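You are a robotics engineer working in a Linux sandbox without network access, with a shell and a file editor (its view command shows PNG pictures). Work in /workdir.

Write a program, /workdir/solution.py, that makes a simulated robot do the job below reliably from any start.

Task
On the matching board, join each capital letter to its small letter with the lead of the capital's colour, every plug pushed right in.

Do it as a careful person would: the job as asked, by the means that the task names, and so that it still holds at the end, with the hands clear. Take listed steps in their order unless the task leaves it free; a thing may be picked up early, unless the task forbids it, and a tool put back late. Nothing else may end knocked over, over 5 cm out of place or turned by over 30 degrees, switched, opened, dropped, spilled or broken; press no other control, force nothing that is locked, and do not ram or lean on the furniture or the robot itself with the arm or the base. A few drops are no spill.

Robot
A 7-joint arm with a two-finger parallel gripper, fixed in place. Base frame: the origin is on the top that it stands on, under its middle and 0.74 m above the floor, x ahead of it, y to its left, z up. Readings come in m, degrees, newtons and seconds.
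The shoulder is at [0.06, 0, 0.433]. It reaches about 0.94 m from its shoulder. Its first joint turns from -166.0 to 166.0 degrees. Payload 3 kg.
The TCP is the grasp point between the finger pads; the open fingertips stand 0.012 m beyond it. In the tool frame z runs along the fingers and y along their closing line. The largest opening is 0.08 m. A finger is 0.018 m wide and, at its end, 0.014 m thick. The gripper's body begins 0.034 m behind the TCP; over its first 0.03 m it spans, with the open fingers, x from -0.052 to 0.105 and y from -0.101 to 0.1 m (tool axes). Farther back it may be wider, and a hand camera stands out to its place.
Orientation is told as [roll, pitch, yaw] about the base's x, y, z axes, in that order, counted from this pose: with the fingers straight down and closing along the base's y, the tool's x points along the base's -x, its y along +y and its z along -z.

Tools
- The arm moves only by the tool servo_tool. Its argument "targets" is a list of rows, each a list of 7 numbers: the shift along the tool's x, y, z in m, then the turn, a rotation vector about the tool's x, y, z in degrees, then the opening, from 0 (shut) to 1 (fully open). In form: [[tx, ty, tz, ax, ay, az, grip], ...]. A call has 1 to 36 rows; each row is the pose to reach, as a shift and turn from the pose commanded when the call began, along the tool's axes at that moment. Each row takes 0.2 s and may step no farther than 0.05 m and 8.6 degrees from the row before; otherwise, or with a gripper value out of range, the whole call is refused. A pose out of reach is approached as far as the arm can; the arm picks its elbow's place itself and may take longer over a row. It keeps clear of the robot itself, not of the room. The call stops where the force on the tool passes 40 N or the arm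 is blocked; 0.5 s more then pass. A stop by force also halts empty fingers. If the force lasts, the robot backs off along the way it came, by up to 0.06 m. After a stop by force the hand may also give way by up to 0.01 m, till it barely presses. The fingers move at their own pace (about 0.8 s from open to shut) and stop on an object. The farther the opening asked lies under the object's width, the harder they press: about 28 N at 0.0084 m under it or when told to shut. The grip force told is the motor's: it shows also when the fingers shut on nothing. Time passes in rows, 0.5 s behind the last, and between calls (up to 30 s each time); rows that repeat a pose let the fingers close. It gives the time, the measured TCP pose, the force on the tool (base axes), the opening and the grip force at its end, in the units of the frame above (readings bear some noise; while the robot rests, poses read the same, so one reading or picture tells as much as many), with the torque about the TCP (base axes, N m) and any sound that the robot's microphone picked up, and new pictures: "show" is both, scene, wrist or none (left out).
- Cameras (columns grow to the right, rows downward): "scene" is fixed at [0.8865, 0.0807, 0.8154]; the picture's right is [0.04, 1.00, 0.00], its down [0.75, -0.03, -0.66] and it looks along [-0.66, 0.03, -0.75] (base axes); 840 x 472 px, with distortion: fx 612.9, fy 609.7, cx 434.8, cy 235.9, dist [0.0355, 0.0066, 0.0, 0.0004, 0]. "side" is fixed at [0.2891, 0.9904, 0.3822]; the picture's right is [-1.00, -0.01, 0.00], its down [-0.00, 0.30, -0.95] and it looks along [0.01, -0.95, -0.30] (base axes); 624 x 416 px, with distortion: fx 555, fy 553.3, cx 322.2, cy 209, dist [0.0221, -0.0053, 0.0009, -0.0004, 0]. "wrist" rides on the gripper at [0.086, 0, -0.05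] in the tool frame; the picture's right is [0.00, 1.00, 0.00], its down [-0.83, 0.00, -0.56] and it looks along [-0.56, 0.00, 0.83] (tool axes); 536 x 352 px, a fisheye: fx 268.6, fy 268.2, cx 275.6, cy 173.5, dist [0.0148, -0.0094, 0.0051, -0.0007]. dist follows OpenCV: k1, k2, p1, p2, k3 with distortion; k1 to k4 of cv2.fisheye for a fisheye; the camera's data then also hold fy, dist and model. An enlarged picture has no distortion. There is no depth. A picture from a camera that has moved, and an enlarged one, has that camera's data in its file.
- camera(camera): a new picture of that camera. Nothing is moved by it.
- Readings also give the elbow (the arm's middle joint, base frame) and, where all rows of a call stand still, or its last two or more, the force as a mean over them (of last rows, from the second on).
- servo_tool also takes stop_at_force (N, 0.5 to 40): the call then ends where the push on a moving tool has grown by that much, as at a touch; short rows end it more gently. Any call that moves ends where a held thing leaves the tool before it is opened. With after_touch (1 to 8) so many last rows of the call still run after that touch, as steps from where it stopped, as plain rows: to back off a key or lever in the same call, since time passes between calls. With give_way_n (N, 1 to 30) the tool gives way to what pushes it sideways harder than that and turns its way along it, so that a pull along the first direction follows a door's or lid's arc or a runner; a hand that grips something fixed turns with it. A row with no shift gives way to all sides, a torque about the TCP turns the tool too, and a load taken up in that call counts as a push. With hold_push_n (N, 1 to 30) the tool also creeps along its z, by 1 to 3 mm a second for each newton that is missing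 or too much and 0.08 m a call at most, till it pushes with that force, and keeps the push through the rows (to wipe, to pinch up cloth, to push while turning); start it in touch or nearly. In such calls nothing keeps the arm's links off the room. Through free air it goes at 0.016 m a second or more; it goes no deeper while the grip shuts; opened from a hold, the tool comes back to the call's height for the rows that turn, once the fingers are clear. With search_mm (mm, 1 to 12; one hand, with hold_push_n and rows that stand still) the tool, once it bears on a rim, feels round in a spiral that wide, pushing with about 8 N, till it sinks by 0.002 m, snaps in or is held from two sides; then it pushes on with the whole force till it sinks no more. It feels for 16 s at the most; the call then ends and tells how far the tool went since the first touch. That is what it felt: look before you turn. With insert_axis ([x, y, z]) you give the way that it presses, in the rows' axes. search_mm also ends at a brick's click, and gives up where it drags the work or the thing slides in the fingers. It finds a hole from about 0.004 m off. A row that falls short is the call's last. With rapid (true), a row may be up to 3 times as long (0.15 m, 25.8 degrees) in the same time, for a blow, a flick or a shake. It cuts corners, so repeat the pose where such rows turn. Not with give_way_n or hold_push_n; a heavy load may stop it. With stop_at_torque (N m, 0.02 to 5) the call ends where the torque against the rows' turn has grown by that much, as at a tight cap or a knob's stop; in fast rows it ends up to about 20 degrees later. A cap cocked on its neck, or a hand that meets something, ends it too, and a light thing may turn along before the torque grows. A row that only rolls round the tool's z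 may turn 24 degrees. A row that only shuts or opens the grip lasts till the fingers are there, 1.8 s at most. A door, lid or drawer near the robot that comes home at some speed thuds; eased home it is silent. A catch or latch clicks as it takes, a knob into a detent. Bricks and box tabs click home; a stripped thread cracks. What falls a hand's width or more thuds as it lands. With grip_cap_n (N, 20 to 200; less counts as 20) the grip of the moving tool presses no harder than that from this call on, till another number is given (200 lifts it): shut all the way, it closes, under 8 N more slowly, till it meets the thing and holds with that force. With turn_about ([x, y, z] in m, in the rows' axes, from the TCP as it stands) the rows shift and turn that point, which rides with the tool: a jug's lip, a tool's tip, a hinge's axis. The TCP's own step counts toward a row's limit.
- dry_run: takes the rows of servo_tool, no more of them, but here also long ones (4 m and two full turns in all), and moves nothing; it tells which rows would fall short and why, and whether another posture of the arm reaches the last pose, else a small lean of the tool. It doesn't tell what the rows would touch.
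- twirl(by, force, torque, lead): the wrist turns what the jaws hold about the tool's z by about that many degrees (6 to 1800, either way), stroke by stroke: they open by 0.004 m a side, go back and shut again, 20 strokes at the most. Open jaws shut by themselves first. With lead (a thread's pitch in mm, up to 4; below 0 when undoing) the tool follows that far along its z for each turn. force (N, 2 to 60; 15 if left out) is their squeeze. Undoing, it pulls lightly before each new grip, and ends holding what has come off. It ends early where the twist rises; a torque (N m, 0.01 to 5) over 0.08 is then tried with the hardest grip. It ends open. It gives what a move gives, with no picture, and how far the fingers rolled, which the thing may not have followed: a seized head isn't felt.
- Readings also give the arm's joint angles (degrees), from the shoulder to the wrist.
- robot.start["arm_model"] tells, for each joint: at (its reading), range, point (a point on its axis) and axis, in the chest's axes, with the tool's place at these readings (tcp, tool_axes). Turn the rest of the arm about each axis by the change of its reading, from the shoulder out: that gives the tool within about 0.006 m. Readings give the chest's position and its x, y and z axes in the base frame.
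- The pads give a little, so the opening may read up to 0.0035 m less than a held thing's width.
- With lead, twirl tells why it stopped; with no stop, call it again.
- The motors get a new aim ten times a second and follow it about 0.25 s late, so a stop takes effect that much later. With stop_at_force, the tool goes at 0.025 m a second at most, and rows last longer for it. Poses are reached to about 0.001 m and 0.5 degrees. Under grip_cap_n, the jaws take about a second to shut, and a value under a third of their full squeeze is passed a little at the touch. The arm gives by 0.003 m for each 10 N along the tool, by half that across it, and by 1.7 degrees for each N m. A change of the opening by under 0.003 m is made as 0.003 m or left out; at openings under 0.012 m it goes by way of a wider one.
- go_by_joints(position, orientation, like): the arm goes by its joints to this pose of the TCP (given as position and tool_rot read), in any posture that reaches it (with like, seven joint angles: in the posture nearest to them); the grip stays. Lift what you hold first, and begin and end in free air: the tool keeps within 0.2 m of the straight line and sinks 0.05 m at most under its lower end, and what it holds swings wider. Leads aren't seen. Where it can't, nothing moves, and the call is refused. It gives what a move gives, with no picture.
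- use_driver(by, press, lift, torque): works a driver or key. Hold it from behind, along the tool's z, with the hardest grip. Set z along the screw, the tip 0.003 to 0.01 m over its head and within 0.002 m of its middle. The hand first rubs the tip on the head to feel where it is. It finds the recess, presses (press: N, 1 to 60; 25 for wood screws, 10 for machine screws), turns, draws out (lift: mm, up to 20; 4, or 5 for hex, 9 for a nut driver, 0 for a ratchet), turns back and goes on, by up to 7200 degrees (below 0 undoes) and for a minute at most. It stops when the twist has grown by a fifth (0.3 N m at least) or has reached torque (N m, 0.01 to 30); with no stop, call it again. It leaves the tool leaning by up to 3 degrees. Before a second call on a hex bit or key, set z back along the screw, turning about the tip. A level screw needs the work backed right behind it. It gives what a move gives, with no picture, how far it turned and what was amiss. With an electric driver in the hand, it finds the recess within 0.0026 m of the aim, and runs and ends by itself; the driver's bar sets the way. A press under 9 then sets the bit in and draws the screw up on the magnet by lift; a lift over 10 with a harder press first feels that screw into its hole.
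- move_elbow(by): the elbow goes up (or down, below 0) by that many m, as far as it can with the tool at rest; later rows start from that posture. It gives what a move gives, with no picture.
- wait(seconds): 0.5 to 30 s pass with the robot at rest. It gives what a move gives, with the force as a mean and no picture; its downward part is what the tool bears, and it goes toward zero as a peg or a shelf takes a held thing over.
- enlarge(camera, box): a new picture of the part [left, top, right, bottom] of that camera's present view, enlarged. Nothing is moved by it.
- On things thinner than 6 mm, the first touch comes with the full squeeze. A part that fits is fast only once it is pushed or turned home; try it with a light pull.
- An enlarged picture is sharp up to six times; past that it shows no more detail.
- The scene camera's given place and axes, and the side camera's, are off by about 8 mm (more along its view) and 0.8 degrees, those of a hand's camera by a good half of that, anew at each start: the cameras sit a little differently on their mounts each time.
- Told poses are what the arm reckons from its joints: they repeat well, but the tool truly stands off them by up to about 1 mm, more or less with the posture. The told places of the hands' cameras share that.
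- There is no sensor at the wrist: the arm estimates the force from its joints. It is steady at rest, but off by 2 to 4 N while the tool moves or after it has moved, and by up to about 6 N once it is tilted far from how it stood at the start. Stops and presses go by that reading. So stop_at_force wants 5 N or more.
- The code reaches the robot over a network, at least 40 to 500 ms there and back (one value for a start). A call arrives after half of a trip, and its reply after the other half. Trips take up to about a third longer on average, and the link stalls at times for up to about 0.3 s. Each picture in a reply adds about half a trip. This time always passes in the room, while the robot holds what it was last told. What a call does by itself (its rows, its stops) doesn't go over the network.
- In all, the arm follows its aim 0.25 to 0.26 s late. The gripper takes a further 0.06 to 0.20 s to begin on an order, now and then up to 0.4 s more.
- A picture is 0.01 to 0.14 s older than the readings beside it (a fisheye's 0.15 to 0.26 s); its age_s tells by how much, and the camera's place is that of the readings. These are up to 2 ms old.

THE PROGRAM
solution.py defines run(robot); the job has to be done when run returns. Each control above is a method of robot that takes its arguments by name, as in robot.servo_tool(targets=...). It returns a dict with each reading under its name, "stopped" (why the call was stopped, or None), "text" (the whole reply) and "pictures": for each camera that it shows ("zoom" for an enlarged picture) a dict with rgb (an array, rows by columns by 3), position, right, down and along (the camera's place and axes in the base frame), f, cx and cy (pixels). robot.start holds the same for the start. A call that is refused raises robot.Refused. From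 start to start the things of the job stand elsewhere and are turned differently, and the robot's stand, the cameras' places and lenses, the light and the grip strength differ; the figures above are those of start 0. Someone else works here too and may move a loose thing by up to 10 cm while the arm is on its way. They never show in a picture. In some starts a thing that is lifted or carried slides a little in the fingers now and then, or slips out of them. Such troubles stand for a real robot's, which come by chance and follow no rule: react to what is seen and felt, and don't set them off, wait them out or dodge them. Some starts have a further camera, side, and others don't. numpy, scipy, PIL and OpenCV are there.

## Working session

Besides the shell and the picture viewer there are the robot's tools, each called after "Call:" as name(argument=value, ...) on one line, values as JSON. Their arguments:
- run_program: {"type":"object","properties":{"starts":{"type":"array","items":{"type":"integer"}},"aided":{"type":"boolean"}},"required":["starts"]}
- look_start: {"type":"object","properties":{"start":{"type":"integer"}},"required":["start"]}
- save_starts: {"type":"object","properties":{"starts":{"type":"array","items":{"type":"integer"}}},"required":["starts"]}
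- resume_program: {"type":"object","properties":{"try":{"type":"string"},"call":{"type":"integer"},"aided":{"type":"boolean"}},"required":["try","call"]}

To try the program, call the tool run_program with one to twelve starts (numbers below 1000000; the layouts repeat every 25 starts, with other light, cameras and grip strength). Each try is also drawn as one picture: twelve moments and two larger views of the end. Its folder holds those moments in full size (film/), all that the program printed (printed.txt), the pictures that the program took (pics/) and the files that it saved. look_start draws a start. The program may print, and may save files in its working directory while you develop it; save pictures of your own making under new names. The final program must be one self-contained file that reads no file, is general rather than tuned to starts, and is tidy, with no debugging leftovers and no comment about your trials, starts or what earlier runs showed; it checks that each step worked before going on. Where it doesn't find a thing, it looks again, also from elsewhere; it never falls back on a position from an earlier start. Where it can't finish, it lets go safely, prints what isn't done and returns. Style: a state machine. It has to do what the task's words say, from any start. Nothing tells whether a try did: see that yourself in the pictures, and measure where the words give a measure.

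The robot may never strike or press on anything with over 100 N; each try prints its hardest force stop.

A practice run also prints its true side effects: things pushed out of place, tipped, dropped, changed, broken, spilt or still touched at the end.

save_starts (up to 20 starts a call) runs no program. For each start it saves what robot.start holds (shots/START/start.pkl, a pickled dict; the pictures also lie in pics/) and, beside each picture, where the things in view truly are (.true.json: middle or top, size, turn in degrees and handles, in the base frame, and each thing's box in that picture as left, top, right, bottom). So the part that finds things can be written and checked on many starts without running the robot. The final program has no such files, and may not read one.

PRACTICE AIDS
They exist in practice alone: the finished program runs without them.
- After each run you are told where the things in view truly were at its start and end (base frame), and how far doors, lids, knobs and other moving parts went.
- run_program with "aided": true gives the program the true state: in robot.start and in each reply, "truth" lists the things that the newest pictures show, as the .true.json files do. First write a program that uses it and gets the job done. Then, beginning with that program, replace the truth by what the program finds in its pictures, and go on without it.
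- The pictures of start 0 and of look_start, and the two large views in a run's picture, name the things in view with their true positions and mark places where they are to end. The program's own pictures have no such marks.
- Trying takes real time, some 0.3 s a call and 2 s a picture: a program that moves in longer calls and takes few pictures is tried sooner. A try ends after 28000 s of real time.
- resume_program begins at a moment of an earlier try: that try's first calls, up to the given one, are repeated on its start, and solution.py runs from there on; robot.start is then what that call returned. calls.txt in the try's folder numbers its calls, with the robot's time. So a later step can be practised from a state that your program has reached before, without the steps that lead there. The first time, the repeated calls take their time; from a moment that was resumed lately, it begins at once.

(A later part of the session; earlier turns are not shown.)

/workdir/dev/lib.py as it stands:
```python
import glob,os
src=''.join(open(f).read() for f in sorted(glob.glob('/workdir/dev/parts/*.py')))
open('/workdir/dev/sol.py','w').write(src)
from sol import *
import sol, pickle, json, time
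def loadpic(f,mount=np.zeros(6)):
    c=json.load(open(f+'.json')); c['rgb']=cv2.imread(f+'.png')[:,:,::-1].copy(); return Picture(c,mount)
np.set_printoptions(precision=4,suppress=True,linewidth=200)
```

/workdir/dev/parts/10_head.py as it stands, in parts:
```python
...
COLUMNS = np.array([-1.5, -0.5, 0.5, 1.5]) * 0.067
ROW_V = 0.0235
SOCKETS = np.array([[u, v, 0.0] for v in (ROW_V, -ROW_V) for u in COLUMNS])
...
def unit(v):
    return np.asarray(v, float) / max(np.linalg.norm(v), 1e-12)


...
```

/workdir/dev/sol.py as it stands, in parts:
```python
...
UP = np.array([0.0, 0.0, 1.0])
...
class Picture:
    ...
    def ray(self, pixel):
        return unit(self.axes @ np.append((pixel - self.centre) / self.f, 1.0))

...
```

```bash
cd /workdir; cat dev/base.py; cat dev/kin.py; cat dev/truth.py; cat dev/t5.py; cat dev/e3.py; ls runs
```

```text
import numpy as np, cv2, pickle, time
from scipy.spatial.transform import Rotation as Rot
R0=np.diag([-1.,1.,-1.])
def unit(v):
    v=np.asarray(v,float); return v/np.linalg.norm(v)
def pose_of(r):
    return np.array(r['position'],float), Rot.from_euler('xyz',r['tool_rot'],degrees=True).as_matrix()@R0
def rpy(R): return Rot.from_matrix(R@R0).as_euler('xyz',degrees=True)
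def frame(z,x):
    z=unit(z); x=np.asarray(x,float); x=unit(x-z*(x@z)); return np.column_stack([x,np.cross(z,x),z])
class Arm:
    def __init__(s,robot):
        s.robot=robot; s.r=robot.start; s.p,s.R=pose_of(s.r); s.grip=min(1,s.r['finger_gap']/0.08)
    def take(s,r):
        s.r=r; return r
    def move(s,p=None,R=None,grip=None,step=0.04,astep=7.5,hold=0,**kw):
        p=s.p if p is None else np.asarray(p,float); R=s.R if R is None else R
        if grip is not None: s.grip=grip
        rv=Rot.from_matrix(s.R.T@R).as_rotvec(degrees=True); d=s.R.T@(p-s.p)
        n=int(max(1,np.ceil(np.linalg.norm(d)/step),np.ceil(np.linalg.norm(rv)/astep)))
        if n+hold>36:
            s.move(s.p+(p-s.p)/2,s.R@Rot.from_rotvec(rv/2,degrees=True).as_matrix(),step=step,astep=astep,**kw)
            return s.move(p,R,step=step,astep=astep,hold=hold,**kw)
        rows=[[*map(float,d*k/n),*map(float,rv*k/n),float(s.grip)] for k in list(range(1,n+1))+[n]*hold]
        r=s.take(s.robot.servo_tool(targets=rows,**kw))
        mp,mR=pose_of(r)
        if r['stopped'] or np.linalg.norm(mp-p)>0.004 or 'hold_push_n' in kw: s.p,s.R=mp,mR
        else: s.p,s.R=p,R
        return r
    def joints(s,p,R,like=None):
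        kw={} if like is None else dict(like=[float(v) for v in like])
        r=s.take(s.robot.go_by_joints(position=[float(v) for v in p],orientation=[float(v) for v in rpy(R)],**kw))
        s.p,s.R=pose_of(r); return r
def project(c,P):
    P=np.atleast_2d(P)-c['position']; x=P@c['right']; y=P@c['down']; z=P@c['along']
    d=c.get('dist'); fy=c.get('fy',c['f'])
    if c.get('model')=='fisheye':
        r=np.hypot(x,y)+1e-12; t=np.arctan2(r,z); t2=t*t
        k=t*(1+t2*(d[0]+t2*(d[1]+t2*(d[2]+t2*d[3]))))/r; u,v=x*k,y*k
    else:
        u,v=x/z,y/z
        if d is not None:
            r2=u*u+v*v; k=1+r2*(d[0]+r2*(d[1]+r2*d[4]))
            u,v=u*k+2*d[2]*u*v+d[3]*(r2+2*u*u), v*k+d[2]*(r2+2*v*v)+2*d[3]*u*v
    return np.column_stack([c['cx']+c['f']*u,c['cy']+fy*v])
def zoom_at(robot,name,c,P,half):
    u,v=project(c,P)[0]; h,w=c['rgb'].shape[:2]
    hh=half*h/w
    u=np.clip(u,half,w-half); v=np.clip(v,hh,h-hh)
    return robot.enlarge(camera=name,box=[int(u-half),int(v-hh),int(u+half),int(v+hh)])
def rays(c,uv):
    uv=np.atleast_2d(np.asarray(uv,float)); assert 'dist' not in c
    return c['along']+np.outer((uv[:,0]-c['cx'])/c['f'],c['right'])+np.outer((uv[:,1]-c['cy'])/c['f'],c['down'])
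def on_plane(c,uv,z,axis=2):
    d=rays(c,uv); return c['position']+d*((z-c['position'][axis])/d[:,axis])[:,None]
def loadpic(f):
    import json
    c=json.load(open(f+'.json')); c={k:(np.array(v) if isinstance(v,list) else v) for k,v in c.items()}
    c['rgb']=cv2.imread(f+'.png')[:,:,::-1].copy(); return c
UP=np.array([0,0,1.])
def brief(r,tag=''):
    print(tag,r['clock'],r['position'],r['tool_rot'],'F',r['wrist_force'],'T',r['ft_torque'],'gap',r['finger_gap'],r['finger_force'],r['joint angles'],'STOP',r['stopped'])
    x=[l for l in r['text'].split('\n') if l.split(':')[0] not in ('clock','position','tool_rot','wrist_force','ft_torque','finger_gap','finger_force','joint angles','elbow','chest position','chest axes',"joints allow a turn about the tool's z of",'stops so far') and l!=r['stopped']]
    if x: print('     ',x)
def hd(deg): return np.array([np.cos(np.radians(deg)),np.sin(np.radians(deg)),0])
def plugs(r,name):
    for t in r['truth']:
        if name in t['name']: print('      ',{k:v for k,v in t.items() if k in('name','centre','yaw','tilt','top_z')})
def ori(psi,tau): return Rot.from_euler('yz',[tau,psi],degrees=True).as_matrix()@R0
def view_pose(target,dist,psi,tau):
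    R=ori(psi,tau); cam=np.array(target)-dist*(R@np.array([-0.5612,0,0.8277]))
    return cam-R@np.array([0.086,0,-0.05]),R
from base import *
class Kin:
    def __init__(s,start):
        m=start['arm_model']; s.q0=np.radians(m['at']); s.lim=np.radians(m['range'])
        c=np.array(start['chest position']); A=np.array(start['chest axes']).T
        s.pt=np.array(m['point'])@A.T+c; ax=np.array(m['axis'])@A.T; s.ax=ax/np.linalg.norm(ax,axis=1)[:,None]
        s.tcp=A@np.array(m['tcp'])+c; s.R=A@np.array(m['tool_axes']).T
        s.K=np.array([[[0,-a[2],a[1]],[a[2],0,-a[0]],[-a[1],a[0],0]] for a in s.ax]); s.K2=s.K@s.K
    def fk(s,q):
        n=len(q); R=np.tile(np.eye(3),(n,1,1)); t=np.zeros((n,3)); pts=[];axs=[]
        for j in range(7):
            p=R@s.pt[j]+t; pts.append(p); axs.append(R@s.ax[j])
            d=(q[:,j]-s.q0[j])[:,None,None]
            R=R@(np.eye(3)+np.sin(d)*s.K[j]+(1-np.cos(d))*s.K2[j]); t=p-R@s.pt[j]
        return R@s.tcp+t,R@s.R,np.stack(pts,1),np.stack(axs,1)
import json
def things(i):
    T={}
    for c in ('scene','side','wrist'):
        for t in json.load(open(f'/workdir/shots/{i}/pics/000_{c}.true.json'))['things']:
            T[(t['name'],tuple(t['centre']))]=t
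    return list(T.values())
from lib import *
Z=np.zeros(6); out={}
for i in (0,2,5,8,9,13,16,19):
    log,T=pickle.load(open(f'../runs/008_start{i}/log.pkl','rb'))
    tb=[t for t in T if 'board' in t['name']][0]
    t=time.time(); b=spot_board(Picture(log[1][1],Z)); t=time.time()-t
    cal=[Picture(e[1],Z) for e in log if e[0]=='cal']
    s=sight_sockets(cal[0],b,range(8),0.014); b1=fit_board(s,b,0.03)
    S=s+sum([sight_sockets(c,b1,range(8),0.014) for c in cal[1:]],[])
    m,b2=calibrate(S,b1); n=len(S)
    S=sum([sight_sockets(c,b2,range(8),0.003) for c in cal],[])
    m,b2=calibrate(S,b2)
    # free geometry
    S0=sol.SOCKETS.copy()
    def err(x):
        for c in cal:c.remount(x[6:12])
        sol.SOCKETS[:]=S0*[1+x[12],1+x[13],1]
        return sighting_errors(S,b2.nudged(x[:6])).ravel()
    r=least_squares(err,np.r_[Z,m,0,0],x_scale=0.001); sol.SOCKETS[:]=S0
    for c in cal:c.remount(m)
    print(i,'%.1fs'%t,tb['centre'],tb['yaw'],'spot',b.centre[:2],'%.0f'%azimuth(b.axes[:,0]),'cal',b2.centre,'%.1f'%azimuth(b2.axes[:,0]),n,len(S),'rms %.2f'%np.sqrt((sighting_errors(S,b2)**2).mean()),m*1000,'| free pitch %.5f row %.5f z %.4f rms %.2f'%(0.067*(1+r.x[12]),ROW_V*(1+r.x[13]),b2.centre[2]+r.x[2],np.sqrt((r.fun**2).mean())))
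    out[i]=(m,b2.centre,b2.axes)
pickle.dump(out,open('cal.pkl','wb'))
for i in (12,20,22,23):
    b=spot_board(loadpic(sorted(glob.glob(f'../runs/008_start{i}/pics/*zoom.png'))[0][:-4])); print(i,b.centre,azimuth(b.axes[:,0]))
def run(robot):
    a=Arm(robot); a.grip=0
    back=hd(8); lat=hd(98); p0=np.array([0.3140,0.1930,0.083]); R=a.R
    def mv(p,**kw):
        a.p,a.R=pose_of(a.r); return a.move(p,R,**kw)
    def tr():
        t=[t for t in robot.camera(camera='wrist')['truth'] if t['name']=='green plug'][0]; return t['centre'],t['tilt']
    for d,o in ((back,0),(back,0.002),(back,-0.002),(lat,0.0025),(back,0.003),(back,-0.003),(back,-0.004)):
        mv(p0+o*d,hold=1); r=mv(p0+o*d,hold=1); q=r['position']
        r=mv(p0+o*d-[0,0,0.012],step=0.0015,stop_at_force=6)
        print(o,d[0]>0.5,q,r['position'],r['wrist_force'],bool(r['stopped']),tr())
        mv(a.p+[0,0,0.010]); 
    o=0.004
    mv(p0+o*back,hold=1); mv(p0+o*back-[0,0,0.002],hold=1)
    r=robot.servo_tool(targets=[[0,0,0,0,0,0,0]]*6,hold_push_n=25,search_mm=5,insert_axis=[float(v) for v in R.T@-UP]); brief(r); print(tr(),list(r))
003_start0
004_start0
005_start0
006_start0
007_start0
008_start0
008_start12
008_start13
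008_start16
008_start19
008_start2
008_start20
008_start22
008_start23
008_start5
008_start8
008_start9
009_start0
```

```bash
cd /workdir; sed -i 's/\* 0.067/* 0.066/; s/ROW_V = 0.0235/ROW_V = 0.024/' dev/parts/10_head.py; ls runs/008_start2/pics | head -40; cat dev/e5.py; cat dev/mont.py; python3 dev/mont.py v/m.png 3 500 $(for i in 0 2 13 16 19 22; do ls runs/008_start$i/pics/*zoom.png | head -1; done)
```

```text
000_scene.json
000_scene.png
000_side.json
000_side.png
000_wrist.json
000_wrist.png
002_wrist.json
002_wrist.png
003_zoom.json
003_zoom.png
006_wrist.json
006_wrist.png
007_zoom.json
007_zoom.png
008_zoom.json
008_zoom.png
009_zoom.json
009_zoom.png
010_zoom.json
010_zoom.png
011_zoom.json
011_zoom.png
014_wrist.json
014_wrist.png
015_zoom.json
015_zoom.png
016_zoom.json
016_zoom.png
017_zoom.json
017_zoom.png
018_zoom.json
018_zoom.png
019_zoom.json
019_zoom.png
021_zoom.json
021_zoom.png
024_zoom.json
024_zoom.png
026_zoom.json
026_zoom.png
def run(robot):
    t0=time.time()
    a=Arm(robot); log=[]
    def shot(tag,box):
        r=robot.enlarge(camera='wrist',box=box); log.append((tag,r['pictures']['zoom'],a.r['position'],a.r['tool_rot'],a.r['joint angles'],r.get('truth')))
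    def native(tag):
        r=robot.camera(camera='wrist'); log.append((tag,r['pictures']['wrist'],a.r['position'],a.r['tool_rot'],a.r['joint angles'],r.get('truth'))); return r
    brief(a.move(*view_pose([0.35,0,0],0.55,0,34),hold=1))
    r=native('over'); shot('overz',[40,0,500,352])
    T=r['truth']+robot.start['truth']
    b=[t for t in T if 'board' in t['name']][0]; c=np.array(b['centre'])+[0,0,0.02]
    for dy in (-0.33,0.25):
        brief(a.move(*view_pose([0.35,c[1]+dy,0],0.45,0,34),hold=1))
        native('side'); shot('sidez',[100,0,452,352])
        for box in ([96,0,286,190],[266,0,456,190],[96,150,286,340],[266,150,456,340]): shot('tile',box)
    az=np.degrees(np.arctan2(c[1],c[0]-0.06))
    for psi,tau,d in ((az-20,34,0.27),(az+80,20,0.27),(az+160,-10,0.27),(az+160,-30,0.2)):
        brief(a.move(*view_pose(c,d,psi,tau),hold=1))
        shot('cal',[116,14,436,334])
    pickle.dump((log,T),open('log.pkl','wb'))
    print('real',time.time()-t0)
import sys,cv2,numpy as np
# usage: mont.py out cols height files...
out,cols,h=sys.argv[1],int(sys.argv[2]),int(sys.argv[3])
ims=[]
for f in sys.argv[4:]:
    im=cv2.imread(f); s=h/im.shape[0]; im=cv2.resize(im,None,fx=s,fy=s,interpolation=cv2.INTER_AREA if s<1 else cv2.INTER_CUBIC)[:h]
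    cv2.putText(im,f.split('/')[-1][:-4],(4,14),0,0.45,(0,0,255),1); ims.append(im)
rows=[np.hstack(ims[i:i+cols]) for i in range(0,len(ims),cols)]
W=max(r.shape[1] for r in rows)
cv2.imwrite(out,np.vstack([np.pad(r,((0,0),(0,W-r.shape[1]),(0,0))) for r in rows]),[1,90])
```

View /workdir/v/m.png

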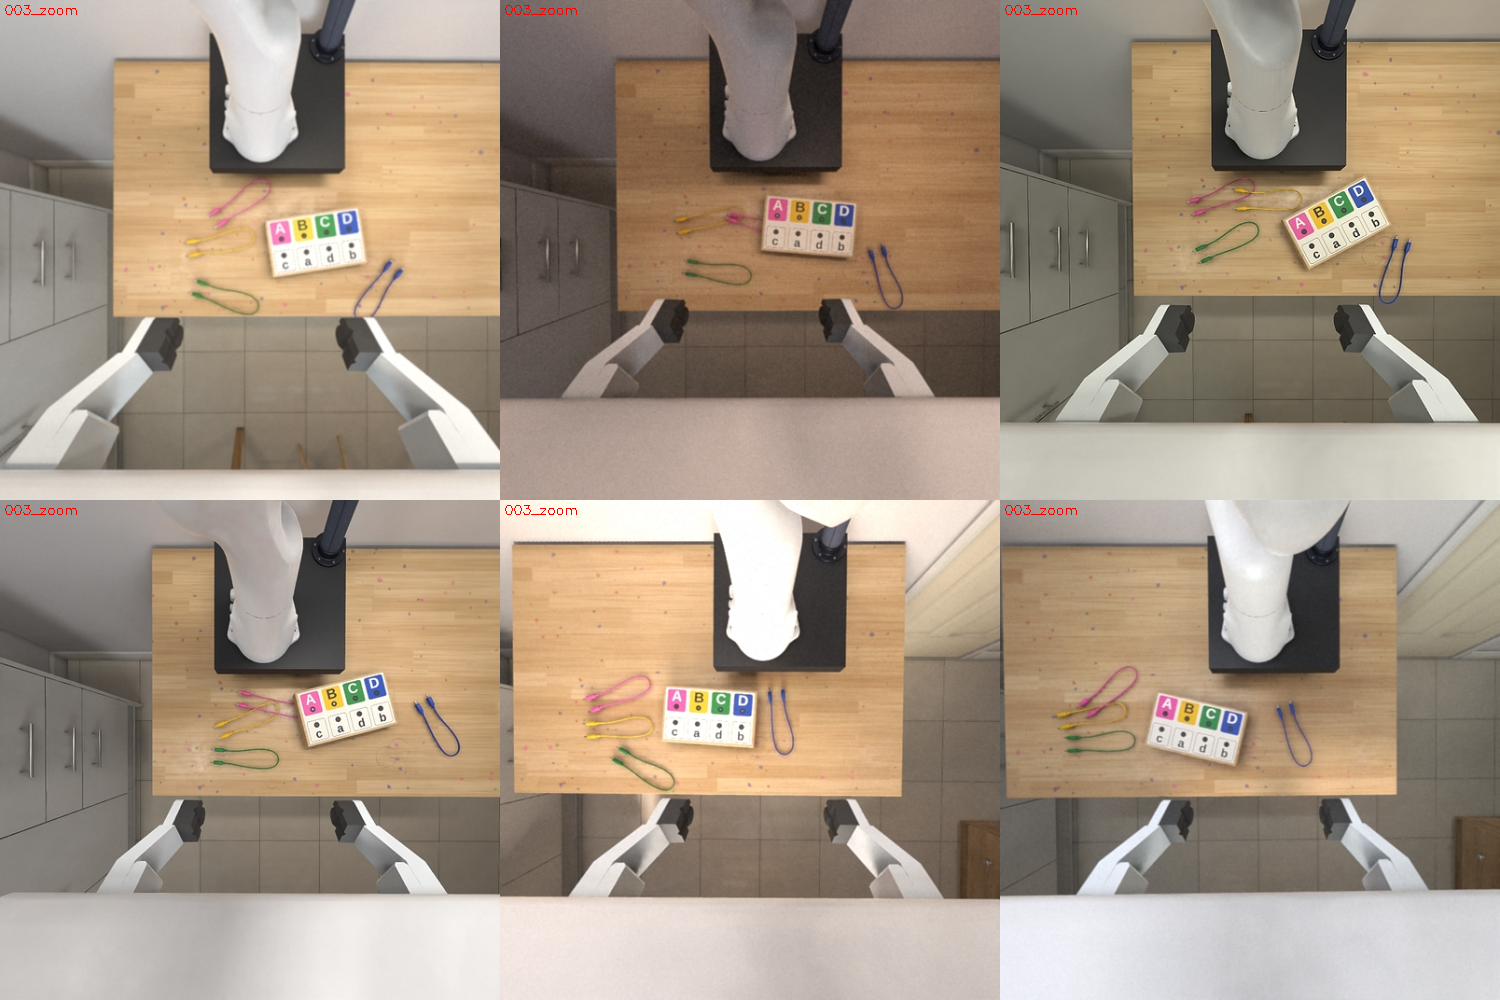

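```bash
cd /workdir; python3 dev/mont.py v/m.png 3 530 runs/008_start2/pics/007_zoom.png runs/008_start2/pics/008_zoom.png runs/008_start2/pics/021_zoom.png runs/008_start16/pics/007_zoom.png runs/008_start16/pics/008_zoom.png runs/008_start19/pics/021_zoom.png; ls runs/005_start0/pics runs/006_start0/pics runs/007_start0/pics; cat runs/005_start0/calls.txt | cut -c1-200; cat dev/e2.py
```

```text
runs/005_start0/pics:
000_scene.json
000_scene.png
000_side.json
000_side.png
000_wrist.json
000_wrist.png
007_wrist.json
007_wrist.png
009_zoom.json
009_zoom.png
010_zoom.json
010_zoom.png
011_scene.json
011_scene.png
011_wrist.json
011_wrist.png
012_scene.json
012_scene.png
012_wrist.json
012_wrist.png
013_scene.json
013_scene.png
013_wrist.json
013_wrist.png
014_scene.json
014_scene.png
014_wrist.json
014_wrist.png
015_side.json
015_side.png
016_scene.json
016_scene.png
016_wrist.json
016_wrist.png
017_zoom.json
017_zoom.png
018_zoom.json
018_zoom.png
019_zoom.json
019_zoom.png

runs/006_start0/pics:
018_scene.json
018_scene.png
018_wrist.json
018_wrist.png
019_side.json
019_side.png
020_wrist.json
020_wrist.png
036_wrist.json
036_wrist.png
037_zoom.json
037_zoom.png
038_zoom.json
038_zoom.png
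039_zoom.json
039_zoom.png
041_wrist.json
041_wrist.png
042_zoom.json
042_zoom.png
043_scene.json
043_scene.png
043_wrist.json
043_wrist.png
044_zoom.json
044_zoom.png

runs/007_start0/pics:
000_scene.json
000_scene.png
000_side.json
000_side.png
000_wrist.json
000_wrist.png
1 3.0 s servo_tool
2 6.1 s servo_tool
3 7.8 s servo_tool
4 9.5 s servo_tool
5 10.5 s servo_tool
6 12.1 s servo_tool
7 12.2 s enlarge
8 12.3 s enlarge
9 13.9 s servo_tool
10 16.7 s servo_tool
11 22.2 s servo_tool
12 24.7 s servo_tool
13 24.8 s camera
14 27.4 s servo_tool
15 27.6 s enlarge
16 27.7 s enlarge
17 27.8 s enlarge
def run(robot):
    a=Arm(robot); P=robot.start['pictures']
    T=robot.start['truth']
    pl=[t for t in T if t['name']=='green plug'][0]
    p=hd(pl['yaw']-90); al=np.radians(50)
    Rg=frame(np.sin(al)*p-np.cos(al)*UP,UP)
    g=np.array(pl['centre'])-0.012*p; g[2]=0.0
    brief(a.move(g+[0,0,0.2],R0,grip=0.4),'above')
    brief(a.move(g+[0,0,0.05],Rg,grip=0.4,hold=1),'above')
    brief(a.move(g+[0,0,0.022],stop_at_force=8),'near')
    brief(a.move(g+[0,0,0.004],step=0.002,stop_at_force=5),'touch')
    brief(a.move(a.p+[0,0,0.0015],hold=1))
    r=a.move(grip=0,hold=2,show='wrist');brief(r,'shut')
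    zoom_at(robot,'wrist',r['pictures']['wrist'],pl['centre'],100)
    zoom_at(robot,'scene',P['scene'],a.p-0.03*p+[0,0,0.01],70)
    r=a.move(a.p+[0,0,0.1],step=0.02,show='both');brief(r,'lift');plugs(r,'green')
    b=np.radians(98); ex=np.array([np.cos(b),np.sin(b),0]); ey=np.array([-np.sin(b),np.cos(b),0])
    S=np.array([0.332,0.162,0.04])+0.034*ex+0.0245*ey
    back=-ey
    Ri=frame(-np.sin(al)*UP-np.cos(al)*back,-UP)
    r=a.move([0.48,-0.1,0.15],frame(-UP,p),step=0.02,astep=5,show='both');brief(r,'mid')
    r=a.move(S+[0.1,-0.1,0.15],frame(-UP,back),step=0.02,astep=5,show='both');brief(r,'mid')
    r=a.move(S+[0,0,0.1],Ri,step=0.02,astep=5,show='both');brief(r,'over');plugs(r,'green')
    robot.camera(camera='side')
    r=a.move(S+[0,0,0.05]+0.007*back,step=0.02,show='both',stop_at_force=8);brief(r,'over');plugs(r,'green')
    zoom_at(robot,'side',P['side'],a.p+[0.03,0,0.0],100)
    zoom_at(robot,'side',P['side'],a.p+[0,0,-0.02],52)
    zoom_at(robot,'wrist',r['pictures']['wrist'],a.p+[0,0,-0.03],80)
```

View /workdir/v/m.png

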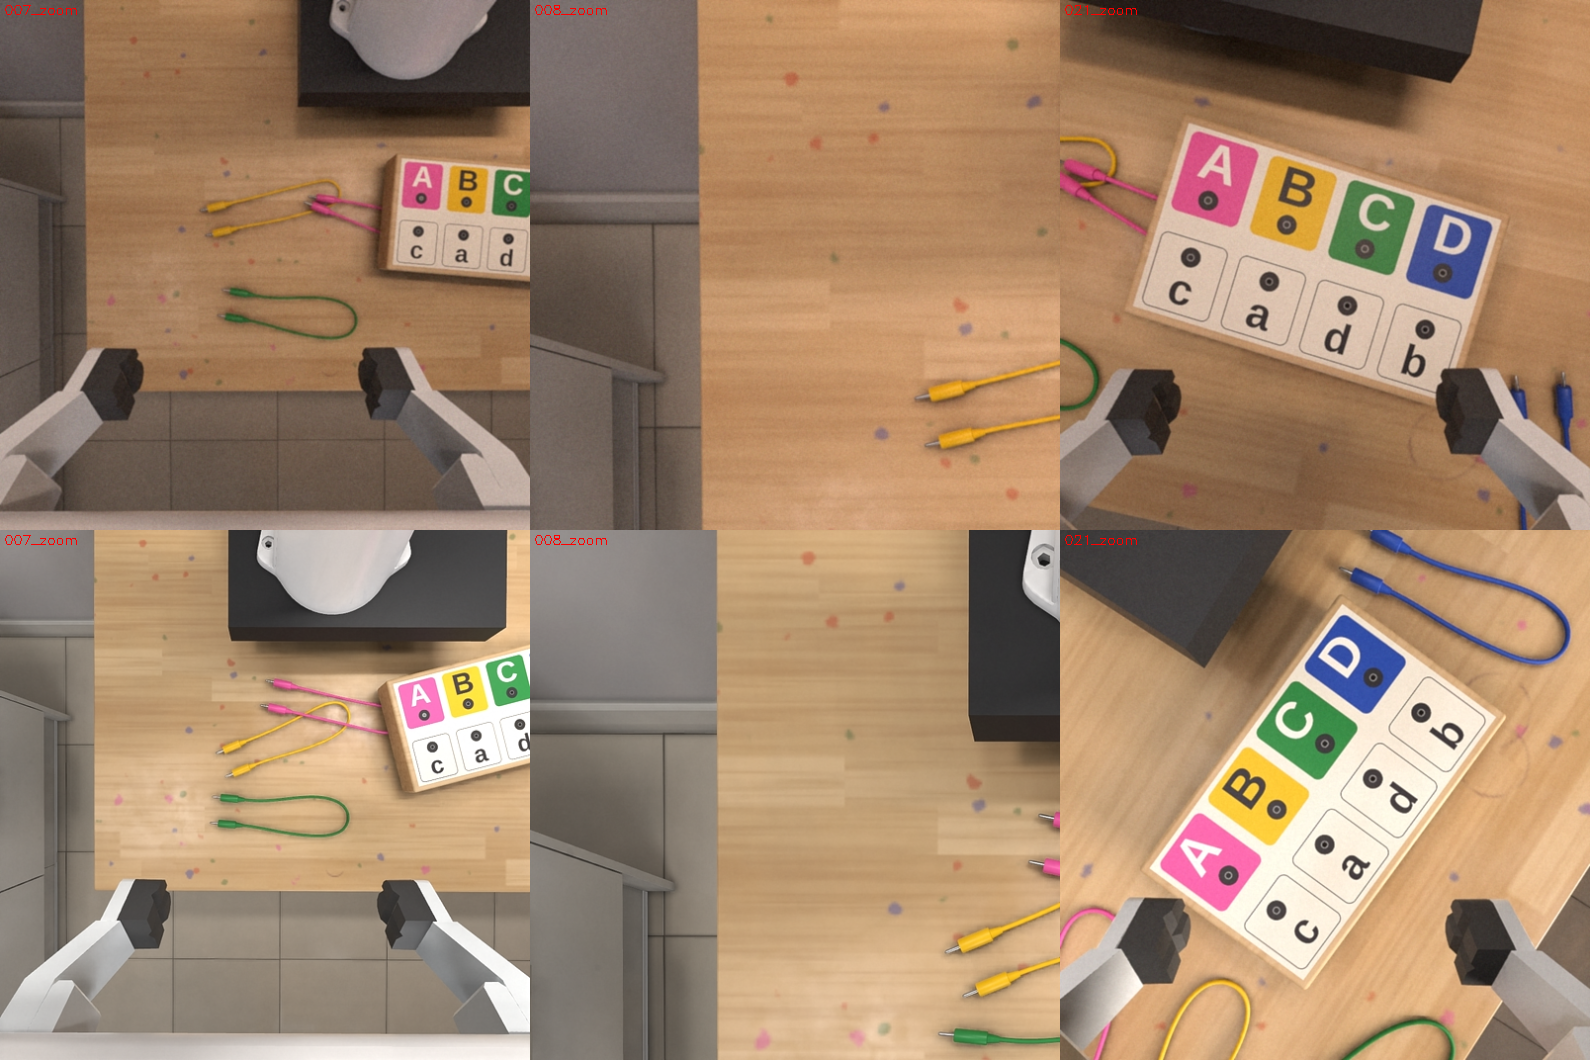

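```bash
cd /workdir; python3 dev/mont.py v/m.png 3 500 runs/005_start0/pics/009_zoom.png runs/005_start0/pics/010_zoom.png runs/005_start0/pics/019_zoom.png runs/005_start0/pics/016_wrist.png runs/005_start0/pics/018_zoom.png runs/006_start0/pics/039_zoom.png runs/006_start0/pics/044_zoom.png runs/006_start0/pics/043_scene.png; cat runs/005_start0/printed.txt | cut -c1-260
```

```text
above 3.0 [0.5006, -0.1882, 0.1999] [0.1, 0.0, 0.2] F [-0.4, -1.0, -0.7] T [0.15, -0.06, 0.01] gap 0.0317 0.1 [-1.6, 14.7, -20.0, 141.2, 11.8, 25.5, -31.8] STOP None
above 6.1 [0.5003, -0.1877, 0.0496] [0.2, 50.1, 69.4] F [-2.0, -1.2, -3.0] T [-0.32, 0.03, 0.16] gap 0.0317 0.1 [25.6, 53.0, -33.3, 123.5, -37.4, 34.6, -34.3] STOP None
near 7.8 [0.4999, -0.1878, 0.0219] [0.2, 50.1, 69.2] F [-1.7, -0.7, -2.5] T [-0.24, -0.02, 0.15] gap 0.0317 0.1 [24.3, 57.3, -31.9, 120.7, -36.8, 33.4, -32.9] STOP None
touch 9.5 [0.5002, -0.1877, 0.0149] [0.2, 50.0, 69.3] F [-1.5, 0.1, -2.6] T [-0.32, 0.03, 0.13] gap 0.0317 0.1 [24.0, 58.3, -31.5, 120.0, -36.7, 33.1, -32.6] STOP stopped in row 6: the force on the tool changed by as much as was asked; the commanded pose now l
 10.5 [0.5, -0.1879, 0.0158] [0.2, 50.1, 69.3] F [-1.5, -0.9, -3.8] T [-0.31, 0.06, 0.09] gap 0.0317 0.1 [24.0, 58.2, -31.5, 120.1, -36.7, 33.2, -32.7] STOP None
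shut 12.1 [0.5, -0.1879, 0.0157] [0.2, 50.1, 69.3] F [-1.4, -0.9, -3.8] T [-0.32, 0.07, 0.08] gap 0.011 27.9 [24.0, 58.2, -31.5, 120.1, -36.7, 33.2, -32.7] STOP None
      ['mean force: [-1.45, -0.92, -3.82]']
lift 13.9 [0.4997, -0.1879, 0.1166] [0.2, 50.0, 69.3] F [0.1, -1.2, -3.7] T [-0.27, 0.22, -0.06] gap 0.011 28.6 [28.0, 42.0, -36.6, 129.0, -39.9, 39.0, -37.0] STOP None
       {'name': 'green lead', 'centre': [0.525, -0.094, 0.042], 'top_z': 0.107}
       {'name': 'green plug', 'centre': [0.495, -0.199, 0.107], 'yaw': -22.0, 'tilt': 91}
       {'name': 'green plug', 'centre': [0.453, -0.185, 0.006], 'yaw': -32.0, 'tilt': 90}
mid 16.7 [0.4805, -0.0999, 0.1504] [0.0, -0.1, 68.9] F [-0.9, 0.4, 0.1] T [-0.02, -0.02, 0.03] gap 0.011 27.7 [-14.3, 17.2, 0.8, 149.0, -0.7, 13.8, -81.8] STOP None
mid 22.2 [0.4034, 0.0925, 0.1891] [0.2, -0.2, -172.2] F [-0.6, -2.0, 0.5] T [0.22, -0.06, -0.02] gap 0.011 28.1 [-18.8, 1.8, 32.9, 163.7, -4.3, 15.1, -169.6] STOP None
over 24.7 [0.3038, 0.1936, 0.139] [0.3, -40.1, -172.5] F [0.2, -0.8, -3.4] T [-0.02, 0.16, 0.05] gap 0.011 28.0 [-8.9, 25.0, 36.3, 145.5, -0.9, 52.0, -157.1] STOP None
       {'name': 'green lead', 'centre': [0.286, 0.082, 0.094], 'top_z': 0.176}
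       {'name': 'green plug', 'centre': [0.294, 0.192, 0.127], 'yaw': 142.0, 'tilt': 1}
       {'name': 'green plug', 'centre': [0.383, -0.055, 0.008], 'yaw': 35.0, 'tilt': 78}
over 27.4 [0.3113, 0.1935, 0.0891] [0.3, -40.1, -172.5] F [-1.4, -0.1, -1.4] T [-0.04, -0.03, 0.04] gap 0.011 27.7 [-4.1, 34.2, 29.7, 141.6, -5.8, 46.9, -155.4] STOP None
       {'name': 'green lead', 'centre': [0.284, 0.081, 0.073], 'top_z': 0.128}
       {'name': 'green plug', 'centre': [0.302, 0.192, 0.077], 'yaw': 142.0, 'tilt': 1}
       {'name': 'green plug', 'centre': [0.384, -0.054, 0.009], 'yaw': 37.0, 'tilt': 76}
```

View /workdir/v/m.png

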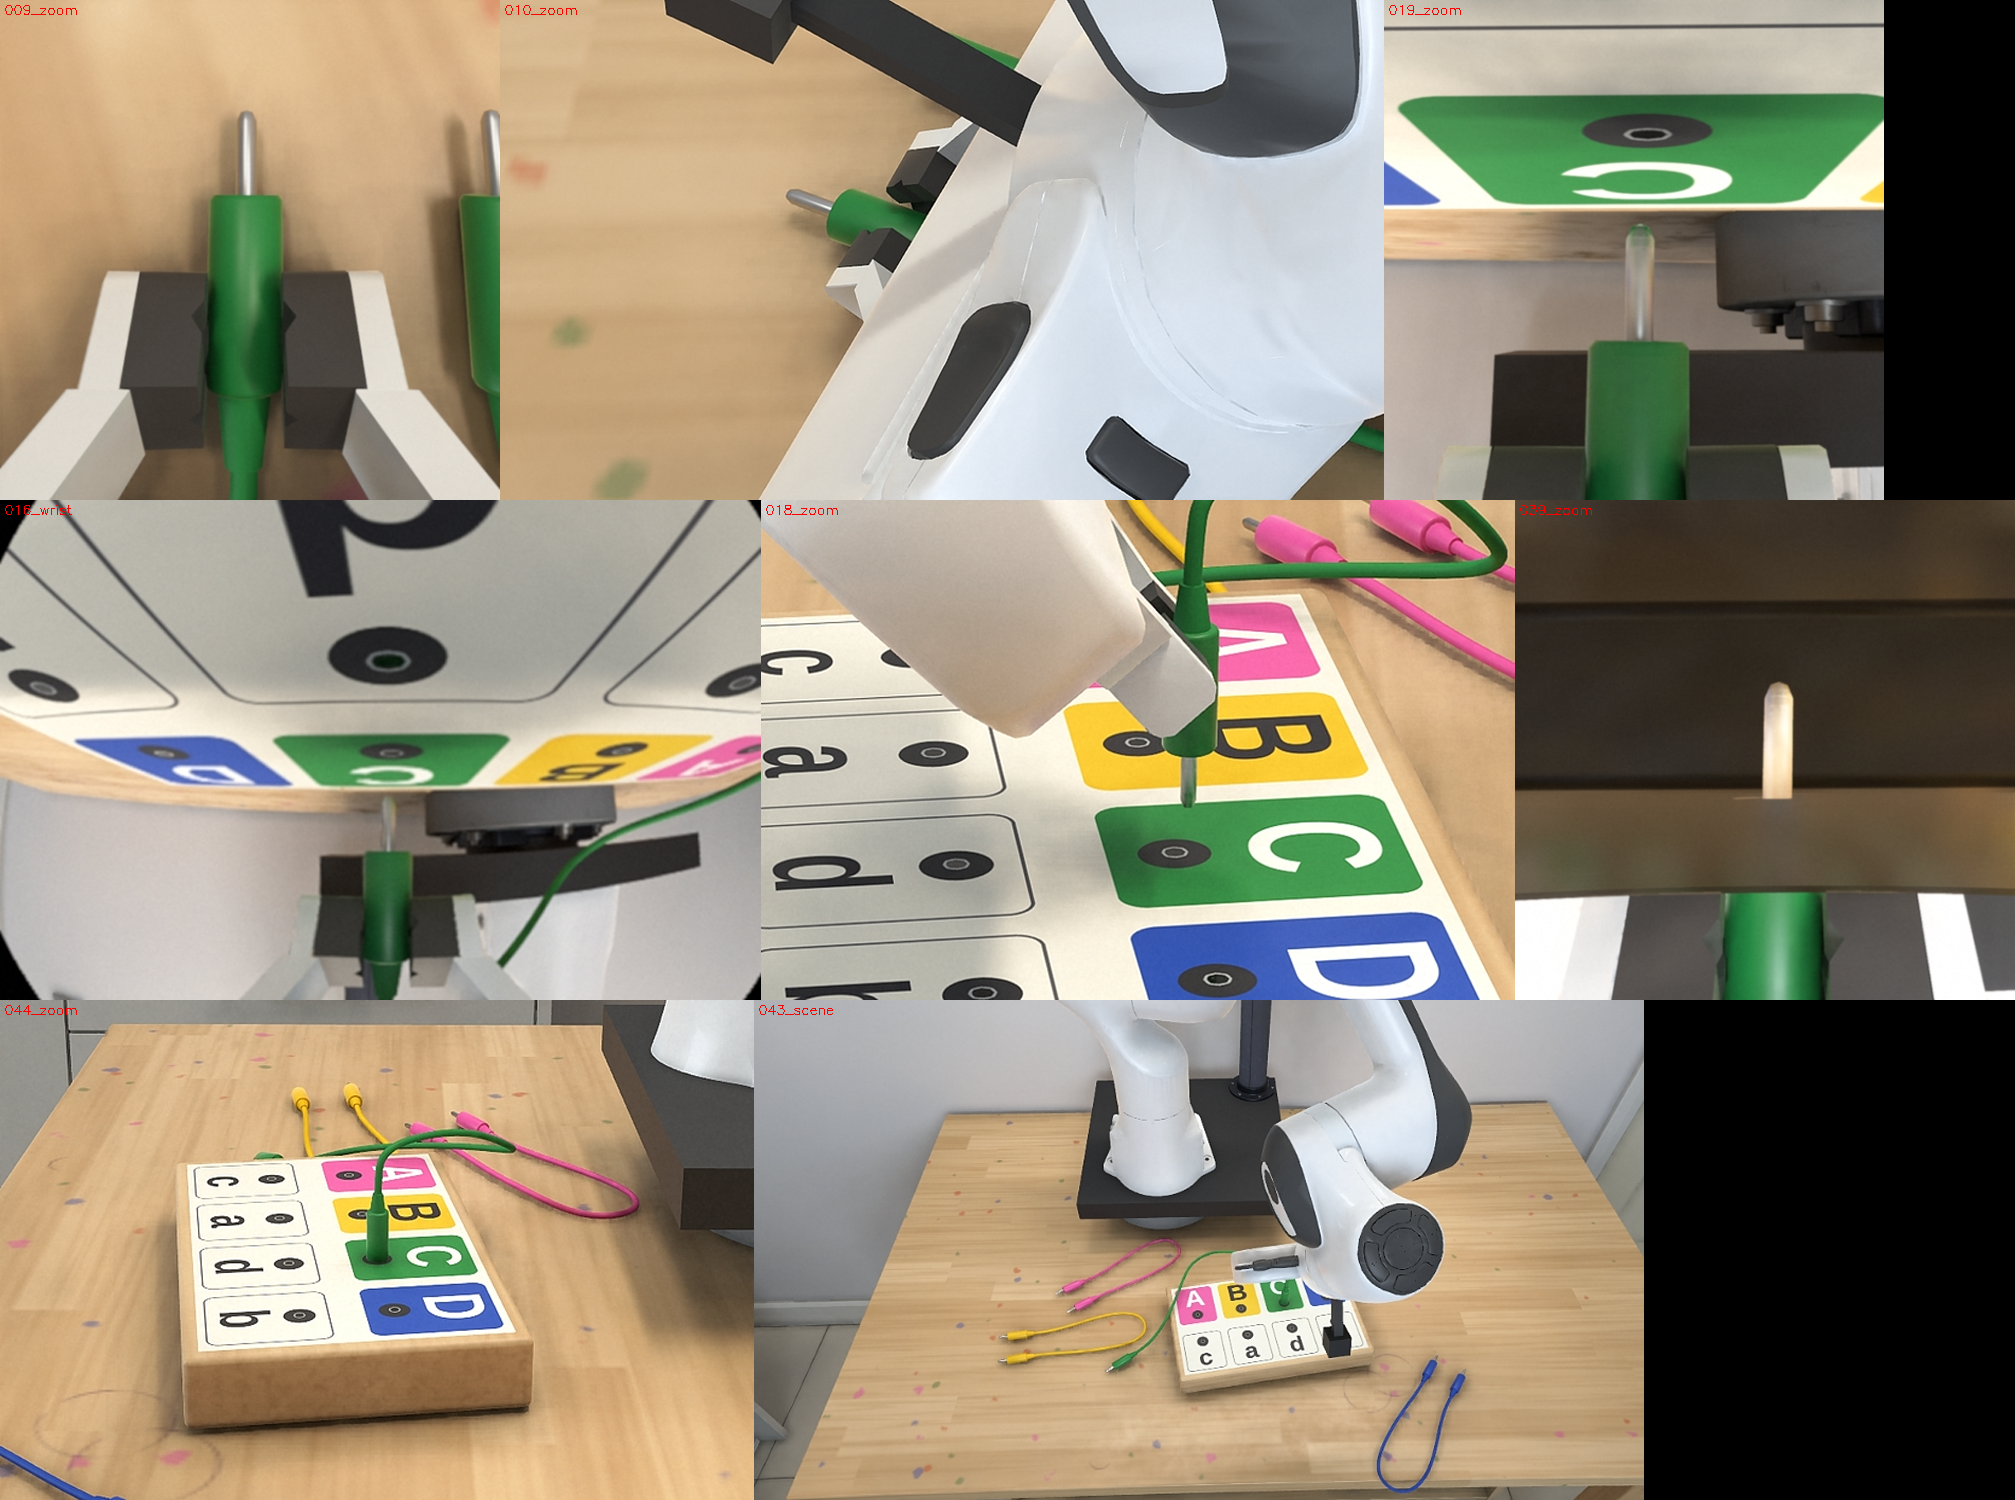

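```bash
cd /workdir; cat runs/005_start0/pics/009_zoom.json | head -c 900; echo; cat runs/005_start0/pics/019_zoom.json | head -c 900; echo; python3 - <<'E'
import cv2,numpy as np
print(cv2.__version__)
a=cv2.imread('runs/005_start0/pics/009_zoom.png'); b=cv2.imread('runs/005_start0/pics/019_zoom.png')
A=cv2.resize(a[100:536,190:340],None,fx=2.4,fy=2.4,interpolation=cv2.INTER_CUBIC)
B=cv2.resize(b[225:434,200:350],None,fx=5,fy=5,interpolation=cv2.INTER_CUBIC)
h=min(len(A),len(B)); cv2.imwrite('v/m.png',np.hstack([A[:h],B[:h]]))
for r in (240,): print(a[r:r+10,218:232,::-1].mean(0).round().T); print(a[r:r+10,296:310,::-1].mean(0).round().T)
for r in (420,): print(b[r:r+10,210:226,::-1].mean(0).round().T); print(b[r:r+10,320:336,::-1].mean(0).round().T)
E
```

```text
{"position": [0.4944, -0.2042, 0.114], "right": [-0.9344, 0.3563, 0.0031], "down": [0.3418, 0.899, -0.274], "along": [-0.1004, -0.255, -0.9617], "f": 608.9, "cx": 269.7, "cy": 37.1, "age_s": 0.194}
{"position": [0.4087, 0.2058, 0.0722], "right": [0.135, -0.9908, 0.005], "down": [-0.2682, -0.0316, 0.9629], "along": [-0.9539, -0.1313, -0.27], "f": 838.1, "cx": 280.7, "cy": 129.2, "age_s": 0.213}
4.12.0
[[118. 118. 117. 113. 110. 112. 107.  89.  72.  62.  56.  51.  48.  46.]
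 [ 98.  98.  97.  96.  97. 108. 115. 107. 100.  97.  96.  96.  97.  98.]
 [ 74.  73.  73.  70.  67.  71.  70.  58.  50.  46.  45.  45.  45.  45.]]
[[ 53.  55.  59.  66.  75.  95. 115. 123. 126. 129. 131. 133. 137. 141.]
 [124. 124. 122. 121. 122. 126. 128. 119. 109. 107. 108. 110. 113. 117.]
 [ 58.  57.  57.  57.  59.  68.  77.  78.  76.  79.  80.  82.  85.  88.]]
[[ 41.  40.  40.  40.  39.  38.  58.  92. 108.  97.  81.  71.  64.  60.
   56.  53.]
 [ 34.  34.  34.  34.  34.  36.  59.  99. 120. 116. 105. 100.  97.  95.
   94.  93.]
 [ 29.  29.  29.  28.  28.  27.  44.  77.  91.  82.  68.  62.  57.  55.
   53.  51.]]
[[ 59.  58.  57.  58.  61.  67.  69.  54.  39.  40.  43.  44.  44.  45.
   44.  44.]
 [104. 105. 104. 105. 105. 105.  98.  70.  43.  38.  38.  39.  39.  40.
   40.  40.]
 [ 53.  53.  52.  53.  55.  60.  60.  45.  29.  31.  34.  34.  35.  35.
   35.  35.]]
```

View /workdir/v/m.png

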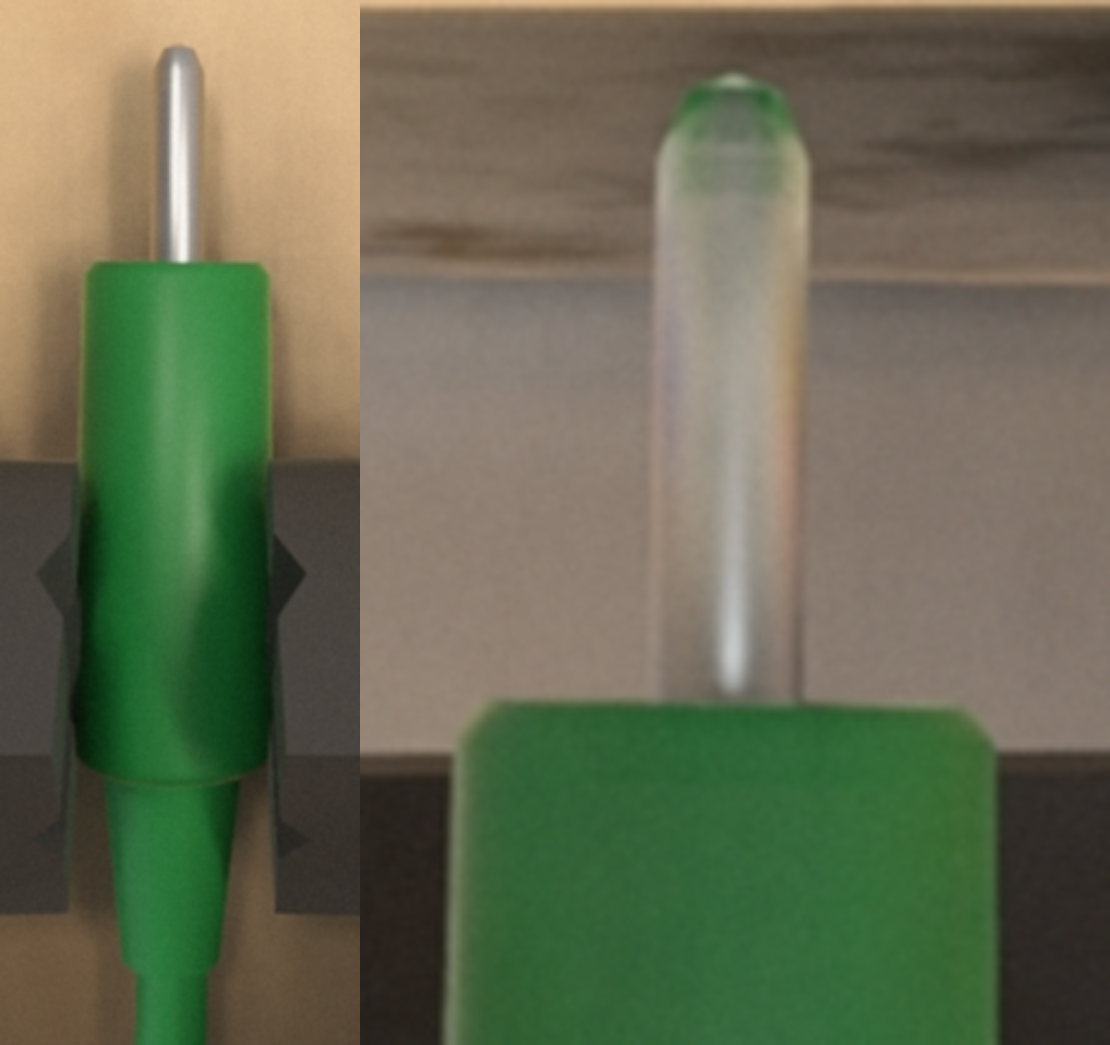

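```bash
cd /workdir/dev; sed -i 's/0.067\*(1/0.066*(1/' t5.py; python3 t5.py; cat > t6.py <<'E'
from lib import *
cal=pickle.load(open('cal.pkl','rb'))
p=loadpic('../runs/005_start0/pics/009_zoom',cal[0][0])
def on(px,z):
    r=p.ray(np.array(px,float)); return p.place+r*(z-p.place[2])/r[2]
def U(x,y): return ((x+.5)/2.4-.5+190,(y+.5)/2.4-.5+100)
tip=on(U(179,46),0.006); sh=on(U(177,262),0.012); print(p.place)
ax=unit(tip-on(U(172,970),0.006))
for n,px,z in (('tip',(179,46),.006),('sh top',(177,262),.012),('shL',(86,275),.006),('shR',(269,275),.006),('rear top',(172,783),.0115),('rearL',(76,750),.006),('rearR',(270,750),.006),('relL',(105,785),.006),('relR',(238,785),.006),('endL',(124,965),.006),('endR',(219,965),.006),('end',(172,975),.009),('cL',(136,1000),.006),('cR',(207,1000),.006),('pinL',(155,150),.006),('pinR',(203,150),.006)):
    q=on(U(*px),z)-tip; print(n,'%.2f %.2f'%(q@ax*1000,q@np.cross(UP,ax)*1000))
print(tip,ax)
E
python3 t6.py
```

```text
0 0.4s [0.332, 0.162, 0.02] 98.0 spot [0.346 0.152] 96 cal [0.3333 0.161  0.0396] 98.3 32 32 rms 0.12 [ 0.9071 -4.0965 12.6609  3.2514  2.3109  0.3863] | free pitch 0.06585 row 0.02389 z 0.0397 rms 0.11
2 0.4s [0.295, 0.149, 0.021] 85.0 spot [0.298 0.132] 81 cal [0.2985 0.1481 0.0412] 85.2 32 32 rms 0.07 [ 5.0709 -0.0428 -2.7649 -5.0033 -0.2416  3.2268] | free pitch 0.06619 row 0.02402 z 0.0412 rms 0.06
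5 0.4s [0.243, 0.209, 0.021] 104.0 spot [0.242 0.216] 105 cal [0.2453 0.2096 0.041 ] 103.4 32 32 rms 0.20 [-1.5284  2.6303 -4.8008 -0.1142  2.4114  2.5072] | free pitch 0.06498 row 0.02359 z 0.0413 rms 0.17
8 0.4s [0.287, -0.155, 0.02] 101.0 spot [ 0.29  -0.164] 99 cal [ 0.2886 -0.155   0.0389] 100.6 32 32 rms 0.10 [  0.4815  -0.1397   1.0197 -10.2078  -0.196    3.8353] | free pitch 0.06617 row 0.02402 z 0.0388 rms 0.10
9 0.4s [0.284, -0.25, 0.02] 80.0 spot [ 0.282 -0.26 ] 78 cal [ 0.2852 -0.2511  0.0388] 80.1 32 32 rms 0.07 [ -0.1844  -1.3513  -8.3667 -15.0526   8.5661  -0.7719] | free pitch 0.06597 row 0.02395 z 0.0388 rms 0.07
13 0.4s [0.285, 0.221, 0.02] 118.0 spot [0.282 0.24 ] 120 cal [0.2865 0.2214 0.0401] 117.8 30 32 rms 0.05 [ -0.2188  -1.1616   4.1835 -10.2744  -5.7172   4.6748] | free pitch 0.06608 row 0.02397 z 0.0401 rms 0.04
16 0.4s [0.237, 0.25, 0.021] 105.0 spot [0.25 0.24] 102 cal [0.2402 0.2505 0.0402] 104.7 29 32 rms 0.09 [ -4.0399  -3.882   -5.6849 -10.6998   0.5009  -6.6264] | free pitch 0.06614 row 0.02401 z 0.0401 rms 0.09
19 0.3s [0.267, -0.16, 0.02] 86.0 spot [ 0.274 -0.168] 84 cal [ 0.2702 -0.1588  0.0403] 85.9 32 32 rms 0.15 [ 3.0357  1.6992 -2.9296  0.1848 -4.8311  4.2723] | free pitch 0.06590 row 0.02393 z 0.0404 rms 0.14
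12 [0.298 0.196 0.04 ] 59.99999999999999
20 [0.262 0.268 0.04 ] 105.00000000000001
22 [ 0.31  -0.188  0.04 ] 78.0
23 [0.258 0.256 0.04 ] 81.0
[ 0.4909 -0.2108  0.1029]
tip 0.00 0.00
sh top -13.85 -0.00
shL -14.64 5.81
shR -14.59 -5.84
rear top -41.43 0.05
rearL -41.37 5.72
rearR -41.33 -5.65
relL -43.17 3.99
relR -43.14 -3.77
endL -52.11 2.72
endR -52.10 -2.66
end -51.41 -0.02
cL -53.79 2.01
cR -53.78 -1.98
pinL -6.80 1.51
pinR -6.78 -1.62
[ 0.4861 -0.2244  0.006 ] [-0.3619 -0.9322  0.    ]
```

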